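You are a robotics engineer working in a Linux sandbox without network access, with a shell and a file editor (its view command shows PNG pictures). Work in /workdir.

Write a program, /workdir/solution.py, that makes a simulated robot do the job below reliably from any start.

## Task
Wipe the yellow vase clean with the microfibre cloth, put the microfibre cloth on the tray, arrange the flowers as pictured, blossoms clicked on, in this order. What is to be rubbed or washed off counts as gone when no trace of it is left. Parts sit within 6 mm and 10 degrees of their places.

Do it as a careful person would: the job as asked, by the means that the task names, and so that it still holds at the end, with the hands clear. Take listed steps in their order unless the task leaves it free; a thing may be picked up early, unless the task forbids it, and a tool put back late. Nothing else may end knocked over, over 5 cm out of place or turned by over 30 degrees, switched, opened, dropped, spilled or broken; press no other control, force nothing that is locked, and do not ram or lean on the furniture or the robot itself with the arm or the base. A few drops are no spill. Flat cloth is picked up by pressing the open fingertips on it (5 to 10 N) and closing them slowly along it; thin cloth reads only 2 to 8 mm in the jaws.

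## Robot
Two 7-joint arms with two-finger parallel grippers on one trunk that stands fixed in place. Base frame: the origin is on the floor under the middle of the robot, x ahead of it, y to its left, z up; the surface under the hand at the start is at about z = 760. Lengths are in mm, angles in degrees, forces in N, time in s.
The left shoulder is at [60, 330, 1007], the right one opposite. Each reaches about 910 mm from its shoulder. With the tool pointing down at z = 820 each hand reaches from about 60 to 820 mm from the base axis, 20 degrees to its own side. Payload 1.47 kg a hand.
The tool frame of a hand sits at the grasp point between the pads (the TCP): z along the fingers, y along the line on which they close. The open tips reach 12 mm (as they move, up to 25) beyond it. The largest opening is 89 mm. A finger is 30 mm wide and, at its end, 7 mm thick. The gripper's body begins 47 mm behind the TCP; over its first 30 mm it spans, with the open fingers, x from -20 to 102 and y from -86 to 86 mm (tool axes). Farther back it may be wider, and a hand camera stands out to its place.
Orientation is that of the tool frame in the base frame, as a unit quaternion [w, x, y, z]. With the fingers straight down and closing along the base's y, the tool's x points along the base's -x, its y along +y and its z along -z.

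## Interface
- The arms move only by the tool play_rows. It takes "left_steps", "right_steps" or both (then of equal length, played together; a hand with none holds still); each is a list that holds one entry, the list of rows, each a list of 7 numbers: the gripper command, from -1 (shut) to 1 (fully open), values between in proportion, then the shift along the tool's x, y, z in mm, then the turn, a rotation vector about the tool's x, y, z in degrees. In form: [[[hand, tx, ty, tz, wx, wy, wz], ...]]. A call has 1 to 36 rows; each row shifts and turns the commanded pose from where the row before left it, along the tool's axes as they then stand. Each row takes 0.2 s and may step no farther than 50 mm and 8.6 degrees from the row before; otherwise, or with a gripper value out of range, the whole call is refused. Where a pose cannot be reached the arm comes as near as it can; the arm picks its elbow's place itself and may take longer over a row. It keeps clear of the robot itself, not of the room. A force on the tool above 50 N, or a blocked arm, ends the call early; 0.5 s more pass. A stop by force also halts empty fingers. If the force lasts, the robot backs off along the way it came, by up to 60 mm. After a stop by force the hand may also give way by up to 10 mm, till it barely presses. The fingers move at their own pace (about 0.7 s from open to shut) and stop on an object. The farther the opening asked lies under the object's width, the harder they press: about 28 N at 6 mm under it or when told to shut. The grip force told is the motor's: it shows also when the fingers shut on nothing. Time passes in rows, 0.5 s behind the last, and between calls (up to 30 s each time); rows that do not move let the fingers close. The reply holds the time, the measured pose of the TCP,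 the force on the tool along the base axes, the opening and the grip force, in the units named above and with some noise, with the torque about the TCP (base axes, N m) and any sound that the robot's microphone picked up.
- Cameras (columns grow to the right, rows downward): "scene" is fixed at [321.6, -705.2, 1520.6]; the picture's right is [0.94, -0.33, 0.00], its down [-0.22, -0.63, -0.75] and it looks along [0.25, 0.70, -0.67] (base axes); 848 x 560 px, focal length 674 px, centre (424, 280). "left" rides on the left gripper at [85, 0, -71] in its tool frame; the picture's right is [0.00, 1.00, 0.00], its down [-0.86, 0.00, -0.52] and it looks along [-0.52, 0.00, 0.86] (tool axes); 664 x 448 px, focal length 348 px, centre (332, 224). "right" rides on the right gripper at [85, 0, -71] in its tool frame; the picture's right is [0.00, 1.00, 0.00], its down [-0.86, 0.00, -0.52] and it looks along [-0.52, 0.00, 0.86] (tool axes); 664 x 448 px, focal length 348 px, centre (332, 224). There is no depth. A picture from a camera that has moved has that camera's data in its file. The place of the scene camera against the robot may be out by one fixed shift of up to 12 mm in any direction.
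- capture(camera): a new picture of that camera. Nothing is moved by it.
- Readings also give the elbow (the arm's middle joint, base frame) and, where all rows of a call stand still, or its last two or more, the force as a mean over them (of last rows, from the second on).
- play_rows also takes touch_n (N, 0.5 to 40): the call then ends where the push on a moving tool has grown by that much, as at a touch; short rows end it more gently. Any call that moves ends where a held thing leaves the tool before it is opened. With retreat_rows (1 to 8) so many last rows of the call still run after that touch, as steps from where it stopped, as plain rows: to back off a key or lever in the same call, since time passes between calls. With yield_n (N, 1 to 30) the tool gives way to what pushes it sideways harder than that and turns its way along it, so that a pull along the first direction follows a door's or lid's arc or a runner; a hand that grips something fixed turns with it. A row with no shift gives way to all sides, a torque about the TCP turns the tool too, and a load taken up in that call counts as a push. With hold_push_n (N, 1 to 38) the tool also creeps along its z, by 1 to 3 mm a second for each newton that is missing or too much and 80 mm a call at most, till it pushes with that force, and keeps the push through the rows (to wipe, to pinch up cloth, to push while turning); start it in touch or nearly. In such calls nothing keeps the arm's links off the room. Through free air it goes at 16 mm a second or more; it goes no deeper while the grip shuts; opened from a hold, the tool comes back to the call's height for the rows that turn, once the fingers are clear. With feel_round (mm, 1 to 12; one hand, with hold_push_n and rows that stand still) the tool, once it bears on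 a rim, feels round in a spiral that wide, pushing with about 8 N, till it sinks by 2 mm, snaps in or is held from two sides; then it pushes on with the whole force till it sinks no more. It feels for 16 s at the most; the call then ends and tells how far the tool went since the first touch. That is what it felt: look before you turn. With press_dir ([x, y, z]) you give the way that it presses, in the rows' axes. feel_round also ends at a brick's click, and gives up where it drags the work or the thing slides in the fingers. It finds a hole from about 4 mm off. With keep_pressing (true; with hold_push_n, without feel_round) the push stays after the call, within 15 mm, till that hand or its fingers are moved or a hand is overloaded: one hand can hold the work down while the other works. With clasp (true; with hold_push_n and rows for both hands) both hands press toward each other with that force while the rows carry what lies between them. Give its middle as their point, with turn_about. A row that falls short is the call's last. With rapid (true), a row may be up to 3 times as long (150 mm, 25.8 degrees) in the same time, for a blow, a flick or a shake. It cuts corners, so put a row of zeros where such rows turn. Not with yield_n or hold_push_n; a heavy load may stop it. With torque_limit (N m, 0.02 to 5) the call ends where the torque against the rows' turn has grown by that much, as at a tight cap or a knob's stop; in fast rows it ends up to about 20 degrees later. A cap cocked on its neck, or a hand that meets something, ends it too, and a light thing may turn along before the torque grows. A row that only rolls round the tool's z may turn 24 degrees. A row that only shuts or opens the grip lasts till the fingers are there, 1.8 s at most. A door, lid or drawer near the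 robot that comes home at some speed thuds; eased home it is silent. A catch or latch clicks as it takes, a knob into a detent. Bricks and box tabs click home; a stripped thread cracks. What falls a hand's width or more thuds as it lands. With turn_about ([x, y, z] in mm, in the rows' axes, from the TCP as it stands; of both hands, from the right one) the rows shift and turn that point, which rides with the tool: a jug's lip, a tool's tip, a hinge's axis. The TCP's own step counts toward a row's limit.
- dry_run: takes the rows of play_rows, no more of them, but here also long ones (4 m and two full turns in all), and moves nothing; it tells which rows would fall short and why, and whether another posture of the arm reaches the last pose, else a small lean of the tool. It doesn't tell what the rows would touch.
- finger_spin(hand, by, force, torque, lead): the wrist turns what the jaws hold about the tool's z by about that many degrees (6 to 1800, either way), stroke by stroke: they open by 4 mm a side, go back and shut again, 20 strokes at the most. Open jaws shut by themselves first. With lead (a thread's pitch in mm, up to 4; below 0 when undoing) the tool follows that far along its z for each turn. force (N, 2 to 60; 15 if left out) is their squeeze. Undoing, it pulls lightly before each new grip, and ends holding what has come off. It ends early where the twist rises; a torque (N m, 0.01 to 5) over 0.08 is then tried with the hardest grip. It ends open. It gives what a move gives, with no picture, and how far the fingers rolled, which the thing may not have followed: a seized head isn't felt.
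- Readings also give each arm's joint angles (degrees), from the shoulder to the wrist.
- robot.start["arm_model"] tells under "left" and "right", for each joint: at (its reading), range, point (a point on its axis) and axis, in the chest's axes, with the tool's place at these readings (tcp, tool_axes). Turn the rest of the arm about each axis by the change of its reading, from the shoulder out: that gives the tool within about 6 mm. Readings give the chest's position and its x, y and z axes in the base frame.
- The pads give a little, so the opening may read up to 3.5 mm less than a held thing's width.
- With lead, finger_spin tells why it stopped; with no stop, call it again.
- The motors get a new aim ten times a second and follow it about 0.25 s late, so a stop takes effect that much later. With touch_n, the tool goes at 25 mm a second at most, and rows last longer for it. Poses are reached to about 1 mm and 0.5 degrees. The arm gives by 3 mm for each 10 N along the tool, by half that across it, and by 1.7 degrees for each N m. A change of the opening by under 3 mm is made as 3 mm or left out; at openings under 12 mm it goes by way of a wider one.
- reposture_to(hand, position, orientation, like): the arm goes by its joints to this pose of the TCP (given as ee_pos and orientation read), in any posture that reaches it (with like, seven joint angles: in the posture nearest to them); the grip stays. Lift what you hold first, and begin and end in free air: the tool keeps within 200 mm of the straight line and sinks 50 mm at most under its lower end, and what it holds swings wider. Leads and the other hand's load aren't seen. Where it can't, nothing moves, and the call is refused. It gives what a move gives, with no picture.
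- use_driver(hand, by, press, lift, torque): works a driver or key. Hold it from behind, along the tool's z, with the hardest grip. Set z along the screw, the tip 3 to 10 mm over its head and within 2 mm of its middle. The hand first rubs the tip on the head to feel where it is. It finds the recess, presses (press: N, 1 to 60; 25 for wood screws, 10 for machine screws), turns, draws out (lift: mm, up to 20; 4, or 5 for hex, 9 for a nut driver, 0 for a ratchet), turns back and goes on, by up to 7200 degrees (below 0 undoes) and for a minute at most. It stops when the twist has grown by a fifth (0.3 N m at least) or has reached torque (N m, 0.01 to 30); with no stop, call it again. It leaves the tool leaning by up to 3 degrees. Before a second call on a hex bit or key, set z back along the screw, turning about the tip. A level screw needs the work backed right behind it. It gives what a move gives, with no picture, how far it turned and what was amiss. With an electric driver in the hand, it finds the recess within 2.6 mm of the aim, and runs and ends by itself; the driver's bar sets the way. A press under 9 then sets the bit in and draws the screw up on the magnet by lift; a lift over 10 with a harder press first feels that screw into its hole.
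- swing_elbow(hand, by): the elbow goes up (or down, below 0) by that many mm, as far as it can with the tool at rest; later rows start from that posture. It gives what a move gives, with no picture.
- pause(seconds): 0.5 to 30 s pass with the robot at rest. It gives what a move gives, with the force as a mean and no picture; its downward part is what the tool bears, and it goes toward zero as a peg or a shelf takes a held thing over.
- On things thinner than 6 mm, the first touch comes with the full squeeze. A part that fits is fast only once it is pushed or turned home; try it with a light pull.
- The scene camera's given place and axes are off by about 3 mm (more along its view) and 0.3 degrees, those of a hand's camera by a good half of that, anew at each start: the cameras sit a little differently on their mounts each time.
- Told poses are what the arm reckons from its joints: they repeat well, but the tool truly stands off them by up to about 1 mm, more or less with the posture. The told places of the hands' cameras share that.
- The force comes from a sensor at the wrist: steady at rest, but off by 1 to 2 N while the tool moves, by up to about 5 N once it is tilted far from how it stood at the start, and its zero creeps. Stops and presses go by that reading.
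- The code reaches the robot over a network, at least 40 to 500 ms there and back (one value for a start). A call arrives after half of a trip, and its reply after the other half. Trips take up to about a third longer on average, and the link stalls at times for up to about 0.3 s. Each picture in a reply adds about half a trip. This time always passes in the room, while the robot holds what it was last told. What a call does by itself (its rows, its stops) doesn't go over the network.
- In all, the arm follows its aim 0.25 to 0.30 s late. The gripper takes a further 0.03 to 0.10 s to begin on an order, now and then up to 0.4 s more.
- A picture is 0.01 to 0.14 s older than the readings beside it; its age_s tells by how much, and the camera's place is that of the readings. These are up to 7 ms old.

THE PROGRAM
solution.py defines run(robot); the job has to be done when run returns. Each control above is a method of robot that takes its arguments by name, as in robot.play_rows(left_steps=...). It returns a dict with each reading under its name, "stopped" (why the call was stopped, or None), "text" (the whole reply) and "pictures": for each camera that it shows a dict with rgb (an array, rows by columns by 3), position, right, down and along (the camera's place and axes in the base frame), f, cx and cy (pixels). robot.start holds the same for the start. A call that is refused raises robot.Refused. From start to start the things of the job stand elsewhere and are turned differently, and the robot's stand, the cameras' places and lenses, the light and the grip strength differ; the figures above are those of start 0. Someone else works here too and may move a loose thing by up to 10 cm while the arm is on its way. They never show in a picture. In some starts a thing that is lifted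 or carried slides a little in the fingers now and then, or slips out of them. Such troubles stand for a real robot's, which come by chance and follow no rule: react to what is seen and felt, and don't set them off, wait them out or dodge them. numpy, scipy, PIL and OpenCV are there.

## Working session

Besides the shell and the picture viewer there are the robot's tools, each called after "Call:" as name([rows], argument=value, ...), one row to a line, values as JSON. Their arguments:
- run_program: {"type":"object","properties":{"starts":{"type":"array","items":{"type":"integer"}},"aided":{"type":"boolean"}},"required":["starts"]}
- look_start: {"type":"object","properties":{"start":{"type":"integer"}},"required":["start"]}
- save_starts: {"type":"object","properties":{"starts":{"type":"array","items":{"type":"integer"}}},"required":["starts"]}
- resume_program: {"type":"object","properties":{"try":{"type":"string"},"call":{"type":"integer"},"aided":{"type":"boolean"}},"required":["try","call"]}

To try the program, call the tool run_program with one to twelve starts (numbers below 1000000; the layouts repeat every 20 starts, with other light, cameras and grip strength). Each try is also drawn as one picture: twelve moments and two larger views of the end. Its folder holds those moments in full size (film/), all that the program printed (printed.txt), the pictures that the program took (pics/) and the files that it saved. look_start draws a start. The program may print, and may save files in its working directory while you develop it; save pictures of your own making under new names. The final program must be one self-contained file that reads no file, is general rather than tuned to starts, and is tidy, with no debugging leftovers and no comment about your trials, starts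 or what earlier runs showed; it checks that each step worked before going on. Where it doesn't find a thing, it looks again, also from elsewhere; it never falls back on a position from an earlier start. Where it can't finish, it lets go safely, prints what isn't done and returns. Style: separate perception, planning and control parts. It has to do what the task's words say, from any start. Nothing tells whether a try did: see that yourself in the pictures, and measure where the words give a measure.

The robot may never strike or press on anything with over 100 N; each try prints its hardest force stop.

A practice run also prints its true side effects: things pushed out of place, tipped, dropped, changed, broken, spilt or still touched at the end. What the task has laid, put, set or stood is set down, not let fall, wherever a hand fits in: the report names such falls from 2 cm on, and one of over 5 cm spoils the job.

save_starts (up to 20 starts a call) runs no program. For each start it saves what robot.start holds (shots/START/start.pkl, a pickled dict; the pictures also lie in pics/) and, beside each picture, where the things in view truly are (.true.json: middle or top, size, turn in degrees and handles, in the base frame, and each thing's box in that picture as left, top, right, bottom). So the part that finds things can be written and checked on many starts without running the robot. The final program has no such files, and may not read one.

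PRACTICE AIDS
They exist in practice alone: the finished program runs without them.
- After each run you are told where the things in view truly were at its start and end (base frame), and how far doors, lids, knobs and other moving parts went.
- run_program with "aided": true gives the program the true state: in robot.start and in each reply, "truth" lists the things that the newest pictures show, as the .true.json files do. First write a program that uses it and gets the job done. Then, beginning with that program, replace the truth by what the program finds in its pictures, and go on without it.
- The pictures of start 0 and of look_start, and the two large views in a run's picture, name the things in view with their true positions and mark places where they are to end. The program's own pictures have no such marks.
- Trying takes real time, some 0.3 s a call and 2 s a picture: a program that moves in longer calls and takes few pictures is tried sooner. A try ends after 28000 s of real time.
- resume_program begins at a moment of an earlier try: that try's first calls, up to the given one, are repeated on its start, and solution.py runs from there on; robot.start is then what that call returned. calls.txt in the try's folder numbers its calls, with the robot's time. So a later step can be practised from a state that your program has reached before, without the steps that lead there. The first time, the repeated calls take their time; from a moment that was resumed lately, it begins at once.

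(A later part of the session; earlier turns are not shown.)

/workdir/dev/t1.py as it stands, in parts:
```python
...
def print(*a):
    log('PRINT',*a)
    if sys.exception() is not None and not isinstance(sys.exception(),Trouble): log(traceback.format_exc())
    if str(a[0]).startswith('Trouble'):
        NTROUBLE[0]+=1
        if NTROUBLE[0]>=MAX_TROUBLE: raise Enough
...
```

View /workdir/runs/031_start3016/film.png

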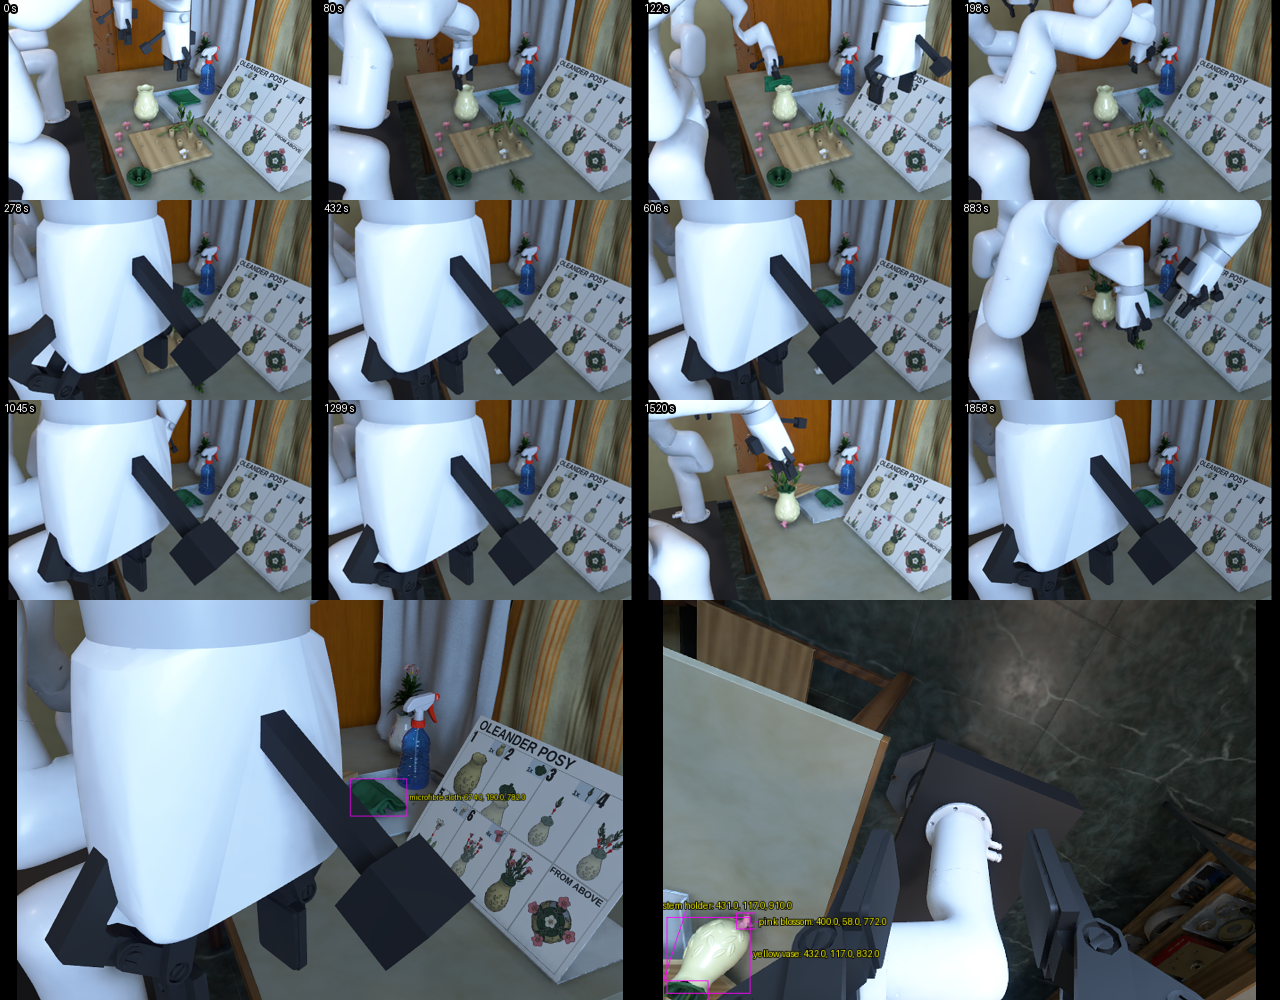

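```bash
cd /workdir; sed -n 1,330p src/e_scene.py
```

```text
# =============================================================================
# Planning: the scene
# =============================================================================
def box(place, centre, half):
    return place @ pose(centre), np.array(half, float)


def ground_obstacles(ground):
    """The stand, the tray with the bottle, the unseen corner behind it, the leaflet and the cabinet at the left."""
    rods = [(carry(ground.stand, top * (1, 1, 0)), carry(ground.stand, top - drop * Z), radius)
            for tops, drop, radius in ((STAND_SOCKETS, 7, 11.0), (STAND_PEGS, 2, 4.0)) for top in tops]
    foot = origin(ground.bottle)
    rods += [(foot + 30 * Z, foot + 120 * Z, BOTTLE_RADIUS + 4),
             (foot + 160 * Z, foot + (BOTTLE_HEIGHT - 40) * Z, 55.0)]
    length, width, _ = TRAY_SIZE / 2
    slope = LEAFLET_FACE[2] - LEAFLET_FACE[1]
    face = ground.leaflet @ frame(LEAFLET_FACE.mean(0), slope, X)
    boxes = [box(ground.stand, (0, 0, 0), STAND_SIZE * (0.5, 0.5, 1) + (2, 2, 0)),
             box(ground.tray, (0, 0, 0), (length, width, TRAY_SIZE[2])),
             box(ground.tray, (2 - length, 0, 0), (5, width + 2, TRAY_RIM)),
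             box(ground.tray, (0, width - 2, 0), (length, 5, TRAY_RIM)),
             box(ground.tray, (length + 200, 0, 0), (205, 700, 450)),
             box(ground.tray, (length, width + 210, 0), (length - 20, 200, 450)),
             box(face, (5, 0, 0), (12, LEAFLET_FACE[1, 1] + 6, norm(slope) / 2 + 4)),
             box(ground.leaflet, (68, 0, 0), (32, LEAFLET_FACE[1, 1] + 6, LEAFLET_FACE[2, 2] + 4)),
             box(ground.table, (560, TABLE_WIDTH + 400, 0), (400, 400, 1500))]
    return Obstacles(rods, boxes)


def vase_obstacles(vase):
    foot = origin(vase)
    rim = foot + ring(31, VASE_HEIGHTS[-1] - 6, 8)
    return Obstacles([(foot + 40 * Z, foot + 52 * Z, 53.0), (foot + 60 * Z, foot + 105 * Z, 38.0)]
                     + [(a, b, 7.0) for a, b in zip(rim, np.roll(rim, 1, 0))])


def part_obstacles(parts, shrink=0.0):
    return Obstacles([(a, b, radius - shrink) for part in parts for a, b, radius in part.rods()], floor=0.0)


# Till the table is seen, the arms keep high over it and away from its left end.
UNSEEN_TABLE = Obstacles(boxes=[box(pose(), (700, 0, TABLE_Z), (480, 900, 270)),
                                box(pose(), (730, 1000, TABLE_Z), (400, 400, 1500))])


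@dataclass
class Scene:
    """Where things are, as far as is known."""
    ground: Ground
    vase: np.ndarray
    cloth: np.ndarray = None
    loose: list = field(default_factory=list)
    holder: np.ndarray = None                     # its pose, once it sits in the vase
    sprigs: dict = field(default_factory=dict)    # tube -> pose in the holder's frame, turned as its blossom is
    blossoms: set = field(default_factory=set)    # the tubes whose sprigs bear one
    misses: list = field(default_factory=list)    # tool poses of grasps that failed

    def put_holder(self, place):
        """Note that the holder sits in the vase at that place."""
        self.holder = frame(origin(place), Z, axis_of(place, 0))
        self.vase = pose(origin(place) * (1, 1, 0) + TABLE_Z * Z)

    def sprig(self, tube):
        return Part("sprig", self.holder @ self.sprigs[tube])

    def blossom(self, tube):
        return Part(blossom_colour(tube), self.sprig(tube).place @ pose(BUD_TOP * Z))

    def flowers(self):
        return [self.sprig(tube) for tube in self.sprigs] + [self.blossom(tube) for tube in self.blossoms]

    def mounted(self):
        return [] if self.holder is None else [Part("holder", self.holder), *self.flowers()]

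    def steps_left(self):
        """Kinds and tubes of the parts still to be mounted, in the leaflet's order; the far left first."""
        tubes = list(range(len(HOLDER_MOUTHS)))
        if self.holder is not None:
            tubes[1:] = sorted(tubes[1:], key=lambda tube: -axis_of(self.holder @ HOLDER_MOUTHS[tube]) @ (1, 2, 0))
        return ([("holder", None)] * (self.holder is None)
                + [("sprig", tube) for tube in tubes if tube not in self.sprigs]
                + [(blossom_colour(tube), tube) for tube in tubes if tube not in self.blossoms])

    def seats(self, kind, tube):
        """The poses in which a part is mounted, one for each way that it may be turned."""
        if kind == "holder":
            return pose(origin(self.vase) + HOLDER_SEAT * Z) @ turn(Z, HOLDER_YAW + np.arange(4) * 90.0)
        rolls = turn(Z, np.arange(0, 360, 15))
        if kind == "sprig":
            return self.holder @ HOLDER_MOUTHS[tube] @ pose(-SPRIG_SINKS * Z) @ rolls
        return self.sprig(tube).place @ pose(BUD_TOP * Z) @ rolls

    def fixed(self):
        """All obstacles but the loose parts and the cloth."""
        return ground_obstacles(self.ground) + vase_obstacles(self.vase) + part_obstacles(self.mounted())

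    def soft(self):
        """The loose parts and the cloth as obstacles."""
        half = (CLOTH_RADIUS, CLOTH_RADIUS, CLOTH_HEIGHT)
        cloth = [] if self.cloth is None else [box(pose(), self.cloth, half)]
        return part_obstacles(self.loose) + Obstacles(boxes=cloth, floor=0.0)

    def obstacles(self):
        return self.fixed() + self.soft()

    def spots_for(self, kind, step, around=None, radius=150.0):
        """Points on the surfaces where a loose part of that kind may be."""
        if kind == "sprig":  # its leaves may stand out over an edge or a socket
            points = self.ground.open_spots(step, around, radius, -25.0)
        else:
            points = self.ground.open_spots(step, around, radius, 8.0)
            points = points[self.fixed().distance(points + 14 * Z) > 1]
        if self.cloth is None:
            return points
        return np.vstack([points, points[norm((points - self.cloth)[:, :2]) < CLOTH_RADIUS] + CLOTH_HEIGHT / 2 * Z])

    def screened(self, views, kind):
        """The views without what might be mistaken for a loose part of that kind."""
        if kind == "white":
            views = [view.without_patches(view.map("pink") > 0.5) for view in views]
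        elif kind != "pink" and self.cloth is not None:
            views = [past_cloth(view, self.cloth) for view in views]
        return blanked(views, [carry(self.ground.leaflet, LEAFLET_FACE), *part_pieces(self.mounted()),
                               *(carry(self.vase, piece) for piece in VASE_LOOK.pieces)])

    def search(self, views, kind, points, count):
        """Up to so many loose parts of that kind at the points, the clearest first."""
        found = find_parts(views, kind, points, count)
        if kind == "white" and not any(part.score > CLEAR for part in found):
            views = views if self.cloth is None else [past_cloth(view, self.cloth) for view in views]
            for part in find_parts(views, kind, points[self.ground.on_tray(points, 15)], 1, WHITE_ON_TRAY_LOOK):
                part.score -= 0.05  # the rim and the bottle have such edges too
                found = [part, *(other for other in found if norm(other.middle() - part.middle()) > 20)]
        return sorted(found, key=lambda part: -part.score)


def blossom_colour(tube):
    return "pink" if tube else "white"


# =============================================================================
# Planning: grasps
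# =============================================================================
@dataclass(frozen=True)
class Grip:
    """A way to hold a thing."""
    name: str
    use: str         # what the hand can do with the thing then: "mount", "pass", "rest" or only "shove" it
    opening: float   # with which the fingers come and go
    widths: tuple    # between which the shut fingers read if they hold it
    heights: tuple   # of the gripped spot on the thing's axis, the best first
    depths: tuple    # of the fingertips beyond that spot, the best first
    slack: tuple     # how far it may sit off in the fingers: across, between them, along its axis, and turns
    cost: float = 0.0
    graze: float = 0.0  # how much deeper the fingertips go, unless they meet the ground

    def reach(self):
        return finger_reach(np.mean(self.widths))

    def holds(self, azimuths, leans):
        """Tool poses that come down on the thing's axis, leaning with the camera on the lower side."""
        tools = pose(self.heights[0] * Z) @ turn(Z, azimuths) @ turn(Y, leans) @ turn(X, 180)
        return backed(tools, self.reach() - self.depths[0] + np.abs(leans) / 12 * (self.name == "bud"))


BY_TUBE = Grip("tube", "mount", 36, (9, 17), (50,), (9,), (2.5, 1.5, 1.5, 1, 4, 5))
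BY_PETALS = Grip("petals", "mount", 50, (22, 39), (PETAL_HEIGHT,), (11,), (2.5, 1.5, 1.0, 3, 5, 8))
BY_BUD = Grip("bud", "mount", 30, (7.5, 14), (107,), (5,), (1.8, 1, 1.2, 1.2, 5, 0))
BY_STEM = Grip("stem", "pass", 22, (2, 8), (26, 18, 33, 10), (8, 6, 4.5, 3, 1.5), (2.5, 1.5, 3, 1.5, 6, 0), 1.5, 1.5)
STEM_GRIPS = (BY_STEM, replace(BY_STEM, opening=14, cost=2.5),
              replace(BY_STEM, opening=16, depths=(0.3,), cost=3.5, graze=5.0))
BY_LEAVES = Grip("leaves", "pass", 52, (3, 42), (70,), (12, 9, 6), (4, 4, 4, 10, 10, 0), 3.5)
BY_HEAD = Grip("head", "rest", 20, (4, 14), (114, 118), (8, 6, 4), (3, 2, 3, 3, 10, 0), 6.0)
BY_SIDES = Grip("sides", "rest", 50, (8, 39), (22, 16), (11, 8), (3, 3, 4, 8, 8, 10), 4.0)  # or by its tube
BY_FOOT = Grip("foot", "rest", 30, (8, 16), (-4,), (9,), (3, 2, 3, 4, 8, 10), 7.0)
BY_FOLD = Grip("fold", "rest", 60, (2.5, 35), (), (), ())
BY_TIPS = Grip("tips", "shove", 0, (), (), (), ())
BLOSSOM_GRIPS = (BY_PETALS, BY_SIDES, replace(BY_SIDES, opening=43, cost=5.5), BY_FOOT)
# The grips for each kind of part: first the one from its top, then ever less handy ones from any side.
GRIPS = {"holder": (BY_TUBE,), "pink": BLOSSOM_GRIPS, "white": BLOSSOM_GRIPS,
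         "sprig": (BY_BUD, *STEM_GRIPS, BY_LEAVES, BY_HEAD)}
LEAN_COSTS = {"tube": {-20: 0.6, -10: 0.2, 0: 0.0, 10: 0.15, 20: 0.5},
              "petals": {0: 0.1, 10: 0.0, 20: 0.2, 30: 0.7, 40: 1.5},
              "bud": {0: 0.0, 10: 0.3, 20: 0.9},
              "foot": {120: 0.3, 130: 0.0, 140: 0.6, 215: 1.0}}
HOVER = 60.0        # the hand waits so far behind a grasp
RISES = {"holder": 70.0, "sprig": 75.0, "pink": 32.0, "white": 32.0}  # a held part waits so far over its seat
SHOVE = 40.0        # a part is pushed so far at a time
DETOUR_COST = 4.5   # of setting a part down and taking it anew
PARKS = {"left": (170, 580, 1150), "right": (170, -580, 1150)}


@dataclass
class Held:
    """A thing in a hand, with its pose in the tool frame."""
    part: Part
    grip: Grip
    rounds: int = 0  # how often the hand has set out to hand it on or mount it
    misses: int = 0  # and how often it has missed the seat

    def hand(self):
        return np.vstack([hand_balls(np.mean(self.grip.widths)), self.part.balls()])

    def leaving(self):
        """Balls that fill the hand as it lets go and draws back."""
        hand = hand_balls(self.grip.opening)
        return np.vstack([hand, *(hand[2 * FINGER_BALLS:] - (0, 0, back, 0) for back in (HOVER / 2, HOVER))])

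    def hand_up(self):
        """The turn about the part's axis that brings the hand to the part's x side."""
        return turn(Z, -azimuth_of((0.3, 0, -1) @ self.part.place[:3, :3]))


@dataclass
class Plan:
    """A tool pose, the joint angles from which the hand comes to it, and what that costs."""
    side: str
    tool: np.ndarray
    joints: np.ndarray
    cost: float
    grip: Grip = None
    part: Part = None
    way: np.ndarray = None  # along which the part is to be shoved


def fingers_gap(obstacles, hand, tools):
    fingers = hand[:2 * FINGER_BALLS]
    return obstacles.clearance(carry(tools, fingers[:, :3]), fingers[:, 3])


def cheapest(plans):
    return min((plan for plan in plans if plan), key=lambda plan: plan.cost, default=None)


def axial_grasps(part, grip):
    """Tool poses that take the part from one of its ends, with their leans and costs."""
    azimuths, leans = grid(np.arange(45, 360, 90) if grip is BY_TUBE else np.arange(0, 360, 18),
                           list(LEAN_COSTS[grip.name]))
    costs = np.array([LEAN_COSTS[grip.name][lean] for lean in leans])
    if grip is BY_PETALS:  # three petals on the pads hold better than two
        costs += 0.8 * (azimuths % 36 == 0)
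    return part.place @ grip.holds(azimuths, leans), leans, costs


def side_grasps(part, grip, risk):
    """Tool poses that take the part from above as it lies, the best for each direction, and their costs with risk."""
    axis, sprig = axis_of(part.place), part.kind == "sprig"
    azimuths, leans, spins = grid(np.arange(0, 360, 30), np.arange(0, 76, 15) if sprig else (0, 20, 40, 60),
                                  np.arange(0, 360, 180 if sprig else 30))
    fingers = -heading(azimuths, 90 - leans)
    ways = frame(np.zeros(3), fingers, axis if sprig else heading(azimuth_of(axis))) @ turn(Z, spins)
    costs = leans / 90 + (np.abs(fingers @ axis) / 2 if sprig else 0.5 * np.sin(np.radians(spins)) ** 2)
    kept = ((leans > 0) | (azimuths == 0)) & ((np.abs(fingers @ axis) < 0.52) | (not sprig))
    shifts = [(0, 0)] + [(7, 0), (-7, 0), (0, 2), (0, -2)] * (not sprig)
    spot, depth, shift = np.array(grid(*(range(len(v)) for v in (grip.heights, grip.depths, shifts))), int)
    offsets = np.column_stack([np.array(shifts)[shift], np.array(grip.depths)[depth] - grip.reach()])
    tools = pose(carry(part.place, along(*grip.heights))[spot]) @ ways[kept, None] @ pose(offsets)
    extra = risk(tools) + 0.06 * spot ** 2 + 0.08 * depth ** 2 + 0.4 * (shift > 0)
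    if not sprig:  # a blossom can only be stood up if no part of the hand is then under its foot
        hand = hand_balls(grip.opening)
        extra += 3 * ((carry(inverse(part.place) @ tools, hand[:, :3])[..., 2] - hand[:, 3]).min(-1) < 2.5)
    best = (np.arange(len(tools)), extra.argmin(1))
    return tools[best], costs[kept] + extra[best]


def parked(kinematics, side):
    """Joint angles at which the arm is out of the way."""
    return kinematics.solve(frame(PARKS[side], -Z, np.subtract(PARKS[side], kinematics.points[0]))[None])[0][0]


def opposite(side):
    return SIDES[1 - SIDES.index(side)]


class Planner:
    """Chooses hands, grasps and postures in the scene; joints holds each arm's present angles."""

    def __init__(self, scene, kinematics, joints):
        self.scene, self.kinematics, self.joints = scene, kinematics, joints
        self.parks = {side: arm.obstacles(parked(arm, side), hand_balls(FULL_OPENING), 15)
                      for side, arm in kinematics.items()}

    def rate(self, side, hand, obstacles, stages, least_gap, costs):
        """Joint angles at the first stage and full costs of the candidates that pass through the stages."""
        joints, full = np.zeros((len(costs), 7)), np.full(len(costs), np.inf)
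        worth = np.flatnonzero(np.isfinite(costs))
        reach = Reach(self.kinematics[side], hand, obstacles)
        joints[worth], strain = reach.rate([stage[worth] for stage in stages], least_gap)
        worth, strain = worth[np.isfinite(strain)], strain[np.isfinite(strain)]
        if len(worth):
            room = replace(reach, obstacles=obstacles + self.parks[opposite(side)]).gap(joints[worth])
            full[worth] = (costs[worth] + strain + norm(joints[worth] - self.joints[side]) / 400
                           + np.where(room < least_gap, np.inf, np.clip(1 - room / 20, 0, 1) ** 2))
        return joints, full

    def choose(self, side, hand, obstacles, stages, least_gap, costs):
        """The plan for the cheapest candidate's last stage, or None."""
        joints, costs = self.rate(side, hand, obstacles, stages, least_gap, costs)
        if not np.isfinite(costs).any():
            return None
        best = costs.argmin()
        return Plan(side, stages[-1][best], joints[best], costs[best])

    @staticmethod
    def tightness(hand, obstacles, tools, wanted=10.0):
        """A cost for coming near the rods among the obstacles."""
        gaps = Obstacles(obstacles.rods, floor=0.0).clearance(carry(tools, hand[:, :3]), hand[:, 3])
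        return 1.5 * np.clip(1 - gaps / wanted, 0, None) ** 2

    def put(self, side, held, tube):
        """How the hand mounts what it holds."""
        kind, place = held.part.kind, held.part.place
        seats = self.scene.seats(kind, tube)
        tools, way = seats @ inverse(place), axis_of(seats[0]) * RISES[kind]
        hand, obstacles = hand_balls(held.grip.opening), self.scene.obstacles()
        joint = carry(seats[0], SPRIG_SINKS * Z * (kind == "sprig"))
        sight = np.linspace(joint, carry(shifted(tools, way / 2), origin(CAMERA_IN_TOOL)), 12)[2:]
        others = [part for part in self.scene.flowers() if norm(carry(part.place, BUD_TOP * Z) - joint) > 10]
        costs = np.clip(1 - part_obstacles(others).distance(sight).min(0) / 8, 0, 2) / 2
        costs += self.tightness(hand, part_obstacles(self.scene.flowers()), tools)
        stages = [shifted(tools, way), backed(tools, 40), shifted(tools, way / 2), tools]
        return self.choose(side, hand, obstacles, stages, 2.0, costs)

    def lean_costs(self, side, kind, tube):
        """For each lean of a grasp from the top, what it costs to mount the part with that hand."""
        grip, costs = GRIPS[kind][0], {}
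        for lean in LEAN_COSTS[grip.name]:
            plan = self.put(side, Held(Part(kind, inverse(grip.holds(45.0, lean))), grip), tube)
            costs[lean] = plan.cost if plan else np.inf
        return costs
```

```bash
cd /workdir; sed -n 330,520p src/e_scene.py; cat src/g_cell.py
```

```text
        return costs

    def fetch(self, parts, tube):
        """How to take one of the parts for the tube; or to push one into the open; or to feel the way to one."""
        plain = [part for part in parts if part.score > CLEAR]
        return (self.pick(parts, tube) or cheapest(plan for part in plain for plan in self._shoves(part, tube))
                or self.pick(parts, tube, 2.5))

    def pick(self, parts, tube, brush=0.0):
        """Which of the parts to take for the tube, with which hand and how; it may brush things by so much."""
        kind, best = parts[0].kind, None
        sequels = {side: self.lean_costs(side, kind, tube) for side in SIDES}
        for grip in GRIPS[kind]:
            if best is None or best.cost > grip.cost + 1:
                best = cheapest([best, *(plan for part in parts for plan in self._picks(part, grip, sequels, brush))])
        return best

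    def _picks(self, part, grip, sequels, brush):
        others, fixed = [other for other in self.scene.loose if other is not part], self.scene.fixed()
        obstacles = fixed + part_obstacles([part]) + part_obstacles(others, shrink=3.0)
        hand, shut = (hand_balls(opening) - (0, 0, 0, brush) for opening in (grip.opening, np.mean(grip.widths)))

        def risk(tools):
            """What it costs that the fingers come near things there, or have missed there before."""
            hard = fixed.near(part.middle(), 160)
            clear = ((fingers_gap(obstacles.near(part.middle(), 160), hand, tools) > 1.2)
                     & (fingers_gap(hard, shut, tools) > 0.2))
            posts = fingers_gap(Obstacles(hard.rods, floor=0.0), hand, tools)
            costs = np.where(clear, np.clip(1.5 - posts / 4, 0, None), np.inf)
            for miss in self.scene.misses:
                alike = (axis_of(tools) @ axis_of(miss) > 0.94) & (np.abs(axis_of(tools, 1) @ axis_of(miss, 1)) > 0.9)
                costs += alike * np.clip(3 - norm(origin(tools) - origin(miss)) / 8, 0, None)
            return costs

        if grip.name in LEAN_COSTS:
            tools, leans, costs = axial_grasps(part, grip)
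            costs += risk(tools)
        else:
            tools, costs = side_grasps(part, grip, risk)
        if grip.use == "mount":
            onward = {side: np.array([sequels[side][lean] for lean in leans]) for side in SIDES}
        else:
            onward = {side: min(sequels[opposite(side)].values()) if grip.use == "pass" else 1.0 for side in SIDES}
        balls = part.balls()
        buried = part_obstacles(others).clearance(balls[:, :3] + along(12, 24)[:, None], balls[:, 3]).min() < -4
        missed = sum(norm(origin(miss) - part.middle()) < 70 for miss in self.scene.misses)
        costs = (costs + grip.cost + 1.5 * buried + missed + 4 * max(SURE - part.score, 0)
                 + self.tightness(hand, fixed + part_obstacles(others), tools))
        stages = [backed(tools, HOVER), shifted(tools, lift_of(part)), backed(tools, 20), tools]
        for side in SIDES:
            extra = np.minimum(onward[side], np.inf if grip is BY_BUD else DETOUR_COST)
            plan = self.choose(side, hand, obstacles, stages, 1.2, costs + extra)
            yield plan and replace(plan, grip=grip, part=part)

    def _shoves(self, part, tube):
        scene, hand, balls = self.scene, hand_balls(0), part.balls()
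        others = [other for other in scene.loose if other is not part]
        obstacles, thickest = scene.fixed() + part_obstacles(others), balls[balls[:, 3] > 5]
        spot = thickest[thickest[:, 3] > thickest[0, 3] - 1, :3].mean(0) * (1, 1, 0)
        azimuths, leans, spins, heights = grid(np.arange(0, 360, 30), (0, 25, 45, 65), (0, 90, 180, 270), (5, 10, 15))
        for way in SHOVE * heading(np.arange(0, 360, 30)):
            path = balls[:, :3] + np.multiply.outer((0.1, 0.4, 0.7, 1), way)[:, None] + 3 * Z
            if obstacles.clearance(path, balls[:, 3]).min() < -2 or scene.ground.inside(path).min() < 60:
                continue
            behind = (dot(spot - thickest[:, :3], unit(way)) + thickest[:, 3]).max()
            tips = spot - (behind + 12) * unit(way) + np.outer(scene.ground.height(spot) + heights, Z)
            tools = backed(frame(tips, -heading(azimuths, 90 - leans), way) @ turn(Z, spins), finger_reach(0))
            free = np.min([fingers_gap(part_obstacles([part]), hand, backed(tools, back)) for back in (0, 20)], 0) > 1
            costs = np.where(free, leans / 60 + heights / 15 + np.abs(axis_of(tools, 0) @ unit(way)), np.inf)
            costs += sum(2 * (norm(origin(tools) - origin(miss)) < 12) for miss in scene.misses)
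            stages = [backed(tools, HOVER), tools, shifted(tools, way), backed(shifted(tools, way), HOVER), tools]
            plan = cheapest(self.choose(side, hand, obstacles, stages, 1.5, costs) for side in SIDES)
            if plan:
                moved = Part(part.kind, shifted(part.place, way))
                then = Planner(replace(scene, loose=[*others, moved]), self.kinematics, self.joints)
                after = then.pick([moved], tube)
                cost = after.cost if after else 20 - min(norm((spot + way - origin(scene.vase))[:2]), 150) / 15
                yield replace(plan, cost=plan.cost + cost, grip=BY_TIPS, part=part, way=way)

    def rest(self, side, held):
        """Where to set down what the hand holds, so that either hand can take it from there."""
        obstacles, ground = self.scene.obstacles(), self.scene.ground
        points = ground.open_spots(40, None, 0.0, 65.0)
        points = points[(points[:, 2] == TABLE_Z) & (ground.height(points, 40) == TABLE_Z)]
        room = Obstacles(obstacles.rods, obstacles.boxes, 0.0).distance(points + 15 * Z)
        costs = np.clip(1 - room / 75, 0, None) * 4 + np.where(room < 28, np.inf, 0)
        for kinematics in self.kinematics.values():
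            tools = frame(points + 40 * Z, -Z, points - kinematics.points[0])
            joints, reached = kinematics.solve(tools)
            costs += np.where(reached, kinematics.strain(joints), 3)
        order = np.argsort(costs)[:min(96, np.isfinite(costs).sum())]
        plans = (self._rest_at(side, held, points[order[i:i + 16]], costs[order[i:i + 16]])
                 for i in range(0, len(order), 16))
        return next(filter(None, plans), None)

    def _rest_at(self, side, held, points, costs):
        obstacles, balls = self.scene.obstacles(), Part(held.part.kind, pose()).balls()
        ways, extra = self._rests(held, points)
        places = turned(points, ways)
        tools, centres = places @ inverse(held.part.place), carry(places, balls[:, :3])
        room = np.minimum(Obstacles(obstacles.rods, obstacles.boxes, 0.0).clearance(centres, balls[:, 3]),
                          self.scene.ground.inside(centres).min(1) - 35)
        hand = hand_balls(held.grip.opening)
        lifts = np.clip(1.5 - Obstacles().clearance(carry(tools, hand[:, :3]), hand[:, 3]), 0, 12)  # off the table
        tools = shifted(tools, np.outer(lifts, Z))
        costs = (costs[:, None] + extra).ravel() + np.where(room < 8, np.inf, lifts / 2)
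        return self.choose(side, hand, obstacles, [shifted(tools, HOVER * Z), backed(tools, 40), tools], 1.0, costs)

    def _rests(self, held, points):
        """The ways in which the held part can be set on the table, and what each of them costs at the points."""
        if held.part.kind == "sprig":
            azimuths, elevations = grid(np.arange(0, 360, 30), (10, 22, 36))
            ways = frame(3 * Z - 55 * heading(azimuths), heading(azimuths, elevations), Z)
            return ways @ held.hand_up(), elevations / 12
        upright = turn(Z, np.arange(0, 360, 20))
        if held.grip.use == "mount":
            return upright, np.zeros(len(upright))
        # A blossom that cannot be stood up is laid so that a hand can come at it from the side of its petals.
        azimuths, elevations, rolls = grid(np.arange(0, 360, 30), (LYING, 5, -10), np.arange(-40, 41, 20))
        tools = shifted(turned(points, tipped(azimuths)) @ BY_SIDES.holds(180, LYING - 70), 8 * Z)
        onward = np.min([self.rate(side, hand_balls(BY_SIDES.opening), self.scene.obstacles(),
                                   [backed(tools, HOVER), tools], 1.0, np.zeros(len(tools)))[1] for side in SIDES], 0)
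        costs = 4 + np.abs(rolls) / 40 + (LYING - elevations) / 20 + np.minimum(onward, 5).reshape(len(points), -1)
        lying = pose(3 * Z) @ tipped(azimuths, elevations) @ turn(Z, rolls) @ held.hand_up()
        return np.vstack([upright, lying]), np.pad(costs, ((0, 0), (len(upright), 0)))

    def show(self, side, held, tube):
        """How the hand shows the sprig to the other one, which is to take its bud and plant it; or None."""
        other, obstacles = opposite(side), self.scene.obstacles()
        lean_costs = self.lean_costs(other, "sprig", tube)
        if np.isinf(min(lean_costs.values())):
            return None
        toward = np.sign(self.kinematics[other].points[0, 1])
        x, y, z, azimuths, elevations = grid(np.arange(280, 600, 70), np.arange(-280, 281, 80), (860, 930, 1010),
                                             toward * np.array([60, 90, 120]), (30, 55))
        places = (frame(np.stack([x, y, z], 1), heading(azimuths, elevations), Z)
                  @ held.hand_up() @ pose(-PART_MIDDLES["sprig"] * Z))
        peril = self.scene.ground.peril(carry(places, along(0, SPRIG_LENGTH))).max(1)
        tools = places @ inverse(held.part.place)
        joints, costs = self.rate(side, held.hand(), obstacles, [tools, backed(tools, HOVER)], 25,
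                                  np.where(peril < 1.5, 2 * peril + (z - 860) / 200, np.inf))
        found = []
        for i in np.argsort(costs)[:min(40, np.isfinite(costs).sum())]:
            taking = self.take(other, places[i], self.kinematics[side].obstacles(joints[i], held.leaving()), lean_costs)
            if taking:
                found.append(Plan(side, tools[i], joints[i], costs[i] + taking.cost))
            if len(found) == 8:
                break
        return cheapest(found)

    def take(self, side, sprig, giver, lean_costs):
        """How the hand takes the bud of a sprig that is shown to it, beside the giver's arm."""
        azimuths, leans = grid(np.arange(0, 360, 30), list(lean_costs))
        hand, obstacles = hand_balls(BY_BUD.opening), self.scene.obstacles()
        tools = sprig @ BY_BUD.holds(azimuths, leans)
        stages = [backed(tools, HOVER), backed(tools, 30), tools]
        room = Reach(self.kinematics[side], hand, obstacles).hand_gap(stages[0])
        costs = (np.array([lean_costs[lean] + LEAN_COSTS["bud"][lean] for lean in leans])
                 + np.clip(3 - room / 15, 0, 3) + self.tightness(hand, obstacles, tools, 50))
        return self.choose(side, hand, obstacles + giver, stages, 12, costs)

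    def nudge(self, side, tube):
        """How the shut fingertips press on a mounted blossom."""
        top, hand = self.scene.blossom(tube).place @ pose(PETAL_TOP * Z), hand_balls(0)
        tools = backed(top @ turn(Z, np.arange(0, 360, 15)) @ turn(X, 180), finger_reach(0))
        return self.choose(side, hand, self.scene.obstacles(), [backed(tools, 40), backed(tools, 6)], 2.0,
                           np.zeros(len(tools)))

    def view(self, side, hand, target, azimuth, elevation, distance):
        """How the hand's camera gets to see the target from about that direction and distance."""
        turns, tilts, steps, rolls = grid((0, -15, 15, -35, 35), (0, 15), (0, 60), np.arange(0, 360, 30))
        out = heading(azimuth + turns, np.minimum(elevation + tilts, 90))
        cameras = frame(target + (distance + steps)[:, None] * out, -out, heading(azimuth + 90)) @ turn(Z, rolls)
        tools = cameras @ inverse(CAMERA_IN_TOOL)
        costs = (np.abs(turns) + tilts) / 30 + steps / 100 + angle_between(axis_of(tools), -Z) / 60
        return self.choose(side, hand, self.scene.obstacles(), [tools], 25, costs)

    def flank(self, side, hand, sprig, elevations, others, tried):
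        """How the hand's camera gets to see the top of a sprig past the fingers, and not from a pose that was tried."""
        around = np.arange(0, 360, 30)
        azimuths, elevations, distances, rolls = grid(around, elevations, (185, 235), around)
        target, out = carry(sprig, BUD_TOP * Z), heading(azimuths, elevations) @ sprig[:3, :3].T
        tools = frame(target + distances[:, None] * out, -out) @ turn(Z, rolls) @ turn(X, -10) @ inverse(CAMERA_IN_TOOL)
        obstacles = self.scene.obstacles() + others
        before = obstacles.distance(target + np.multiply.outer(np.arange(35, 180, 12), out)).min(0)
        greens, depths = self.scene.soft() + part_obstacles(self.scene.mounted()), np.arange(35, 700, 14)
        behind = (greens.distance(target - np.multiply.outer(depths, out)) / (15 + depths[:, None] / 5)).min(0)
        costs = (4 * np.clip(1 - before / 20, 0, 2) + 1.5 * np.clip(1 - behind, 0, 2) + elevations / 60
                 + distances / 150 + angle_between(axis_of(tools), -Z) / 90)
        for tool in tried:
            costs += 10 * (angle_between(out, carry(tool, origin(CAMERA_IN_TOOL)) - target) < 35)
# =============================================================================
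# Control: both arms in the scene
# =============================================================================
# Where each hand's camera stands for a survey, and the spot of the table that it looks at.
SURVEY = {"left": [((400, 300), (350, 280)), ((640, 260), (670, 270)), ((620, 40), (620, 40)), ((380, 60), (310, 60))],
          "right": [((340, -120), (280, -120)), ((580, -130), (580, -130)), ((570, -340), (570, -340)),
                    ((340, -340), (290, -370))]}
SURVEY_HEIGHT = 1200.0
CROSS = np.array([(0, 1), (1, 0), (0, -1), (-1, 0)], float)  # ways for a hand to step aside, along its x and y
PROBES = np.vstack([np.zeros((2, 2)), CROSS[[1, 3, 0, 2]]])   # and to try a seat


class Cell:
    """Gets the arms about the table and keeps the scene up to date."""

    def __init__(self, robot):
        self.robot, self.scene, self.surveys = robot, None, 0
        self.fresh = None  # the kind of part that was next to be mounted at the last survey
        self.arms = {side: Arm(robot, side) for side in SIDES}
        self.arms["left"].partner, self.arms["right"].partner = self.arms["right"], self.arms["left"]

    def planner(self):
        return Planner(self.scene, {side: arm.kinematics for side, arm in self.arms.items()},
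                       {side: arm.joints for side, arm in self.arms.items()})

    def reach(self, arm):
        things = self.scene.obstacles() if self.scene else UNSEEN_TABLE
        return Reach(arm.kinematics, arm.hand(), things + arm.partner.obstacles())

    def travel(self, arm, joints):
        arm.parked = False
        reach, peril = self.reach(arm), self.scene.ground.peril if arm.held else None
        stops = reach.path(arm.joints, joints, 25, peril) or reach.path(arm.joints, joints, 10, peril)
        if stops is None:
            raise Trouble(f"the {arm.side} arm finds no clear path")
        for stop in stops:
            arm.swing(stop)

    def park(self, arm):
        if not arm.parked:
            self.travel(arm, parked(arm.kinematics, arm.side))
            arm.parked = True

    def call(self, side):
        """The arm of that side, with the other one out of its way."""
        self.park(self.arms[side].partner)
        return self.arms[side]

    def look(self, arm, target=None):
        """A view from the hand, without its fingers and without the other arm where that is before the target."""
        view = View(self.robot.capture(camera=arm.side)["pictures"][arm.side], arm.camera_offset)
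        (centres,), radii = arm.partner.kinematics.balls(arm.partner.joints, hand_balls(arm.partner.opening))
        depths, limit = view.project(centres)[1], np.inf if target is None else view.project(target)[1]
        balls = np.column_stack([centres, radii])[(depths > radii) & (depths < limit)]
        return view.without([carry(view.tool, piece) for piece in finger_pieces(arm.opening)] + ball_pieces(balls))

    def peek(self, arm, target, offsets):
        """Views of the target from about these offsets of the hand, and from where it waits."""
        reach, here, views = self.reach(arm), arm.aim, []
        least = min(12.0, reach.gap(arm.joints)[0] - 1)
        x_shares, backs, y_shares = grid((1, 0.5, 0), (0, 25, 60), (1, 0.6))
        for x, y in offsets:
            steps = np.stack([x * x_shares, y * y_shares, -backs], 1)
            stages = [here @ pose(share * steps) for share in (0.35, 0.7, 1)]
            feasible = np.isfinite(reach.rate(stages, least, arm.joints)[1]) & (norm(steps[:, :2]) > 0)
            if feasible.any():
                arm.head_for(*[here] * bool(views), stages[-1][feasible.argmax()])
                views.append(self.look(arm, target))
        arm.go(here)
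        return [*views, self.look(arm, target)]

    def face(self, target, azimuth, elevation, distance):
        """Bring the camera that gets there best to see the target from about that direction; gives its arm or None."""
        plan = cheapest(self.planner().view(side, arm.hand(), target, azimuth, elevation, distance)
                        for side, arm in self.arms.items())
        if plan is None:
            return None
        arm = self.call(plan.side)
        self.travel(arm, plan.joints)
        return arm

    def flanks(self, arms, sprig, elevations, giver=None):
        """Views of the sprig's top from one of the arms, from one side after the other; giver may be holding it."""
        others, tried = giver.obstacles() if giver else Obstacles(), []
        for _ in range(3):
            plan = cheapest(self.planner().flank(arm.side, arm.hand(), sprig, elevations, others, tried)
                            for arm in arms)
            if plan is None:
                raise Trouble("the sprig's top cannot be looked at")
            tried.append(plan.tool)
            arm = self.arms[plan.side] if giver else self.call(plan.side)
            self.travel(arm, plan.joints)
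            views = self.peek(arm, carry(sprig, BUD_TOP * Z), 55 * CROSS[:3])
            yield past_load(views, arm.held.part) if arm.held else views

    def overview(self):
        """Views of the whole table from above; each time from somewhere else."""
        shift, views = 55 * heading(130.0 * self.surveys) * (self.surveys > 0), []
        self.surveys += 1
        for side, stations in SURVEY.items():
            arm = self.call(side)
            for station, spot in stations:
                position = shift + (*station, SURVEY_HEIGHT)
                ahead = unit((position - arm.kinematics.points[0]) * (1, 1, 0)) + X
                sight = np.array([*spot, TABLE_Z]) + shift - position
                tools = shifted(frame(position, sight, np.cross(sight, ahead)) @ inverse(CAMERA_IN_TOOL), along(0, 40))
                joints, strain = self.reach(arm).rate([tools], 20)
                if np.isfinite(strain).any():
                    self.travel(arm, joints[np.isfinite(strain).argmax()])
                    views.append(self.look(arm))
        return views

    def survey(self):
        """Look over the table and find all that is not mounted yet."""
        views = self.overview()
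        scene = self.scene or Scene(None, None)
        scene.ground = Ground.find(views, scene.ground)
        if scene.holder is None:
            place, score = find_vase(views)
            if score < CLEAR:
                raise Trouble("the vase is not seen")
            scene.vase = place
        else:
            self.follow_posy(views)
        scene.cloth, scene.loose, self.scene = find_cloth(views), [], scene
        kinds = [kind for kind, _ in scene.steps_left()]
        self.fresh = next(iter(kinds), None)
        for kind in dict.fromkeys(kinds):
            found = scene.search(scene.screened(views, kind), kind, scene.spots_for(kind, 4),
                                 kinds.count(kind) + {"holder": 0, "white": 2}.get(kind, 1))
            scene.loose += map(scene.ground.settle, found)
            views = blanked(views, part_pieces(found[:kinds.count(kind)]))

    def follow_posy(self, views, least=SURE):
        """Find the holder in the vase anew; tells whether it was found. A small shift counts from that agreement on."""
        scene = self.scene

        def near(holder):
            flowers = part_pieces(replace(scene, holder=holder).flowers())
            return track(blanked(views, flowers), HOLDER_LOOK, holder, (2.5, 2.5, 1, 0, 0, 3), 25)

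        place, score = near(scene.holder)
        if score < SURE:
            for part in find_parts(views, "holder", spots(4, origin(scene.vase), 130) + HOLDER_SEAT * Z, 1):
                seat = origin(part.place) * (1, 1, 0) + origin(scene.holder) * Z
                other = near(nearest(frame(seat, Z, axis_of(part.place, 0)) @ turn(Z, (0, 90, 180, 270)), scene.holder))
                place, score = other if other[1] > score + 0.1 else (place, score)
        if score > (CLEAR if norm(origin(place) - origin(scene.holder)) > 10 else least):
            scene.put_holder(place)
        return score > CLEAR

    def relocate(self, views, part):
        """Find the loose part anew in close views, at its place or nearby."""
        scene = self.scene
        others = [other for other in scene.loose if other is not part and other.score > CLEAR
                  and norm(other.middle() - part.middle()) > 15]
        stand, score = fit(views, STAND_LOOK, scene.ground.stand, (4, 4, 0, 0, 0, 1.5))
        if score > SURE:
            scene.ground.stand = stand
        views = blanked(scene.screened(views, part.kind), part_pieces(others))
        stayed = refit_part(views, part)
        for radius in (24, 132):
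            found = scene.search(views, part.kind, scene.spots_for(part.kind, 3, part.middle(), radius), 1)
            best = max([stayed, *found], key=lambda candidate: candidate.score)
            if best.score > CLEAR:
                break
        else:
            scene.loose.remove(part)
            raise (Lost if part.score > CLEAR else Trouble)(f"the {NAMES[part.kind]} is not where it was seen")
        if part.views and stayed.score > max(CLEAR, best.score - 0.08):  # the earlier close views still hold
            views = part.views + views
            best = refit_part(views, part)
        by_buds = (find_standing(views, guess.place, scene.ground)
                   for guess in (part, best) if guess.is_standing_sprig())
        best = next((sprig for sprig in by_buds if sprig.score > SURE_OF_BUD), best)
        part.place, part.score, part.views = scene.ground.settle(best).place, best.score, views[-9:]

    @staticmethod
    def withdraw(arm):
        """Draw the hand back to where it last was in free air."""
        if arm.error(arm.refuge) > 5:
            arm.aim = arm.tool
            arm.move(arm.refuge, step=20, opening=None if arm.held else max(arm.opening, 14))
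```

```bash
cd /workdir; ls runs/031_start3016/film; python - <<'E'
import glob,cv2,numpy as np
fs=sorted(glob.glob('runs/031_start3016/film/*'))
print(fs)
fs=sorted(glob.glob('runs/031_start3016/pics/*.png'),key=lambda f:int(f.split('/')[-1].split('_')[0]))
print(len(fs),[f.split('/')[-1][:-4] for f in fs])
E
sed -n 1,5p runs/031_start3016/calls.txt
```

```text
00_0s.png
01_80s.png
02_122s.png
03_198s.png
04_278s.png
05_432s.png
06_606s.png
07_883s.png
08_1045s.png
09_1299s.png
10_1520s.png
11_1858s.png
['runs/031_start3016/film/00_0s.png', 'runs/031_start3016/film/01_80s.png', 'runs/031_start3016/film/02_122s.png', 'runs/031_start3016/film/03_198s.png', 'runs/031_start3016/film/04_278s.png', 'runs/031_start3016/film/05_432s.png', 'runs/031_start3016/film/06_606s.png', 'runs/031_start3016/film/07_883s.png', 'runs/031_start3016/film/08_1045s.png', 'runs/031_start3016/film/09_1299s.png', 'runs/031_start3016/film/10_1520s.png', 'runs/031_start3016/film/11_1858s.png']
374 ['000_scene', '000_left', '000_right', '005_left', '007_left', '009_left', '012_left', '018_right', '020_right', '023_right', '025_right', '030_left', '037_right', '040_right', '050_right', '056_left', '061_left', '073_right', '098_left', '100_left', '104_left', '117_right', '125_left', '127_left', '129_left', '131_left', '138_left', '140_left', '142_left', '144_left', '146_left', '149_left', '155_left', '157_left', '159_left', '165_left', '167_left', '169_left', '171_left', '179_left', '181_left', '183_left', '185_left', '187_left', '189_left', '196_left', '198_left', '200_left', '202_left', '209_right', '211_right', '213_right', '215_right', '225_left', '227_left', '229_left', '245_left', '247_left', '249_left', '251_left', '253_left', '255_left', '262_left', '264_left', '266_left', '268_left', '273_left',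 '275_left', '277_left', '279_left', '288_left', '290_left', '292_left', '294_left', '296_left', '304_left', '306_left', '308_left', '310_left', '312_left', '314_left', '319_left', '327_left', '329_left', '331_left', '333_left', '335_left', '337_left', '342_left', '347_left', '353_left', '358_left', '363_left', '370_left', '372_left', '374_left', '377_left', '379_left', '381_left', '386_left', '391_left', '396_left', '401_left', '407_left', '425_left', '427_left', '431_left', '437_right', '439_right', '441_right', '445_left', '447_left', '449_left', '452_left', '457_right', '459_right', '461_right', '463_right', '469_left', '471_left', '473_left', '475_left', '482_left', '484_left', '486_left', '488_left', '492_left', '495_left', '497_left', '499_left', '503_right', '505_right', '507_right', '509_right', '516_right', '518_right', '520_right', '522_right', '533_left', '535_left', '538_left', '540_left', '553_left', '555_left', '557_left', '559_left', '561_left', '563_left', '570_left', '572_left', '574_left', '576_left', '581_left', '583_left', '585_left', '587_left', '598_right', '600_right', '602_right', '604_right', '616_right', '618_right', '620_right', '622_right', '624_right', '626_right', '631_right', '638_right', '640_right', '642_right', '644_right', '651_left', '653_left', '655_left', '657_left', '667_right', '669_right', '671_right', '673_right', '685_right', '687_right', '689_right', '691_right', '693_right', '695_right', '701_right', '703_right', '705_right', '707_right', '712_left', '714_left', '716_left', '718_left', '723_right', '725_right', '727_right', '729_right', '737_left', '739_left', '745_left', '747_left', '749_left', '751_left', '755_left', '772_right', '774_right', '776_right', '781_right', '783_right', '785_right', '788_right', '792_right', '804_left',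 '806_left', '808_left', '812_left', '814_left', '816_left', '819_left', '826_left', '828_left', '830_left', '832_left', '834_left', '836_left', '844_left', '846_left', '848_left', '850_left', '852_left', '854_left', '856_left', '858_left', '863_right', '865_right', '867_right', '869_right', '877_left', '879_left', '881_left', '883_left', '892_left', '894_left', '896_left', '898_left', '900_left', '902_left', '910_left', '912_left', '914_left', '916_left', '922_left', '924_left', '926_left', '928_left', '938_left', '940_left', '942_left', '944_left', '946_left', '948_left', '956_left', '958_left', '960_left', '962_left', '967_left', '969_left', '971_left', '973_left', '980_left', '982_left', '984_left', '986_left', '988_left', '991_left', '999_left', '1001_left', '1003_left', '1005_left', '1007_left', '1009_left', '1011_left', '1015_right', '1017_right', '1019_right', '1021_right', '1024_left', '1026_left', '1028_left', '1030_left', '1036_right', '1038_right', '1040_right', '1042_right', '1045_left', '1047_left', '1049_left', '1051_left', '1055_right', '1057_right', '1059_right', '1061_right', '1064_left', '1066_left', '1068_left', '1070_left', '1075_right', '1077_right', '1079_right', '1081_right', '1084_left', '1086_left', '1088_left', '1090_left', '1095_right', '1097_right', '1099_right', '1101_right', '1104_left', '1106_left', '1108_left', '1110_left', '1115_right', '1117_right', '1119_right', '1121_right', '1124_left', '1126_left', '1128_left', '1130_left', '1134_right', '1136_right', '1138_right', '1140_right', '1143_left', '1145_left', '1147_left', '1149_left', '1154_right', '1156_right', '1158_right', '1160_right', '1164_left', '1166_left', '1168_left', '1170_left', '1174_right', '1176_right', '1178_right', '1180_right', '1183_left', '1185_left', '1187_left', '1189_left',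 '1194_right', '1196_right', '1198_right', '1200_right', '1203_left', '1205_left', '1207_left', '1209_left', '1215_right', '1217_right', '1219_right', '1221_right', '1224_left', '1226_left', '1228_left', '1230_left', '1234_right', '1236_right', '1238_right', '1240_right']
1 2.4 s reposture_to
2 4.7 s reposture_to
3 8.2 s reposture_to
4 8.3 s capture
5 10.4 s reposture_to
```

```bash
cd /workdir; cat > dev/pm.py <<'E'
import sys,cv2,numpy as np,glob
d=sys.argv[1]; ids=sys.argv[2].split(','); cols=int(sys.argv[3]) if len(sys.argv)>3 else 4
tiles=[]
for i in ids:
    f=glob.glob(f'{d}/pics/{int(i):03d}_*.png')[0]
    im=cv2.resize(cv2.imread(f),(415,280),interpolation=cv2.INTER_AREA); cv2.putText(im,f.split('/')[-1][:-4],(2,16),0,0.6,(0,0,255),2); tiles.append(im)
tiles+=[tiles[0]*0]*(-len(tiles)%cols)
cv2.imwrite('v/m.png',np.vstack([np.hstack(tiles[i:i+cols]) for i in range(0,len(tiles),cols)]))
E
python dev/pm.py runs/031_start3016 131,179,187,209,245,251,288,304,327,342,353,370,377,386,396,407,425,427,437,439
```

```text
(no output)
```

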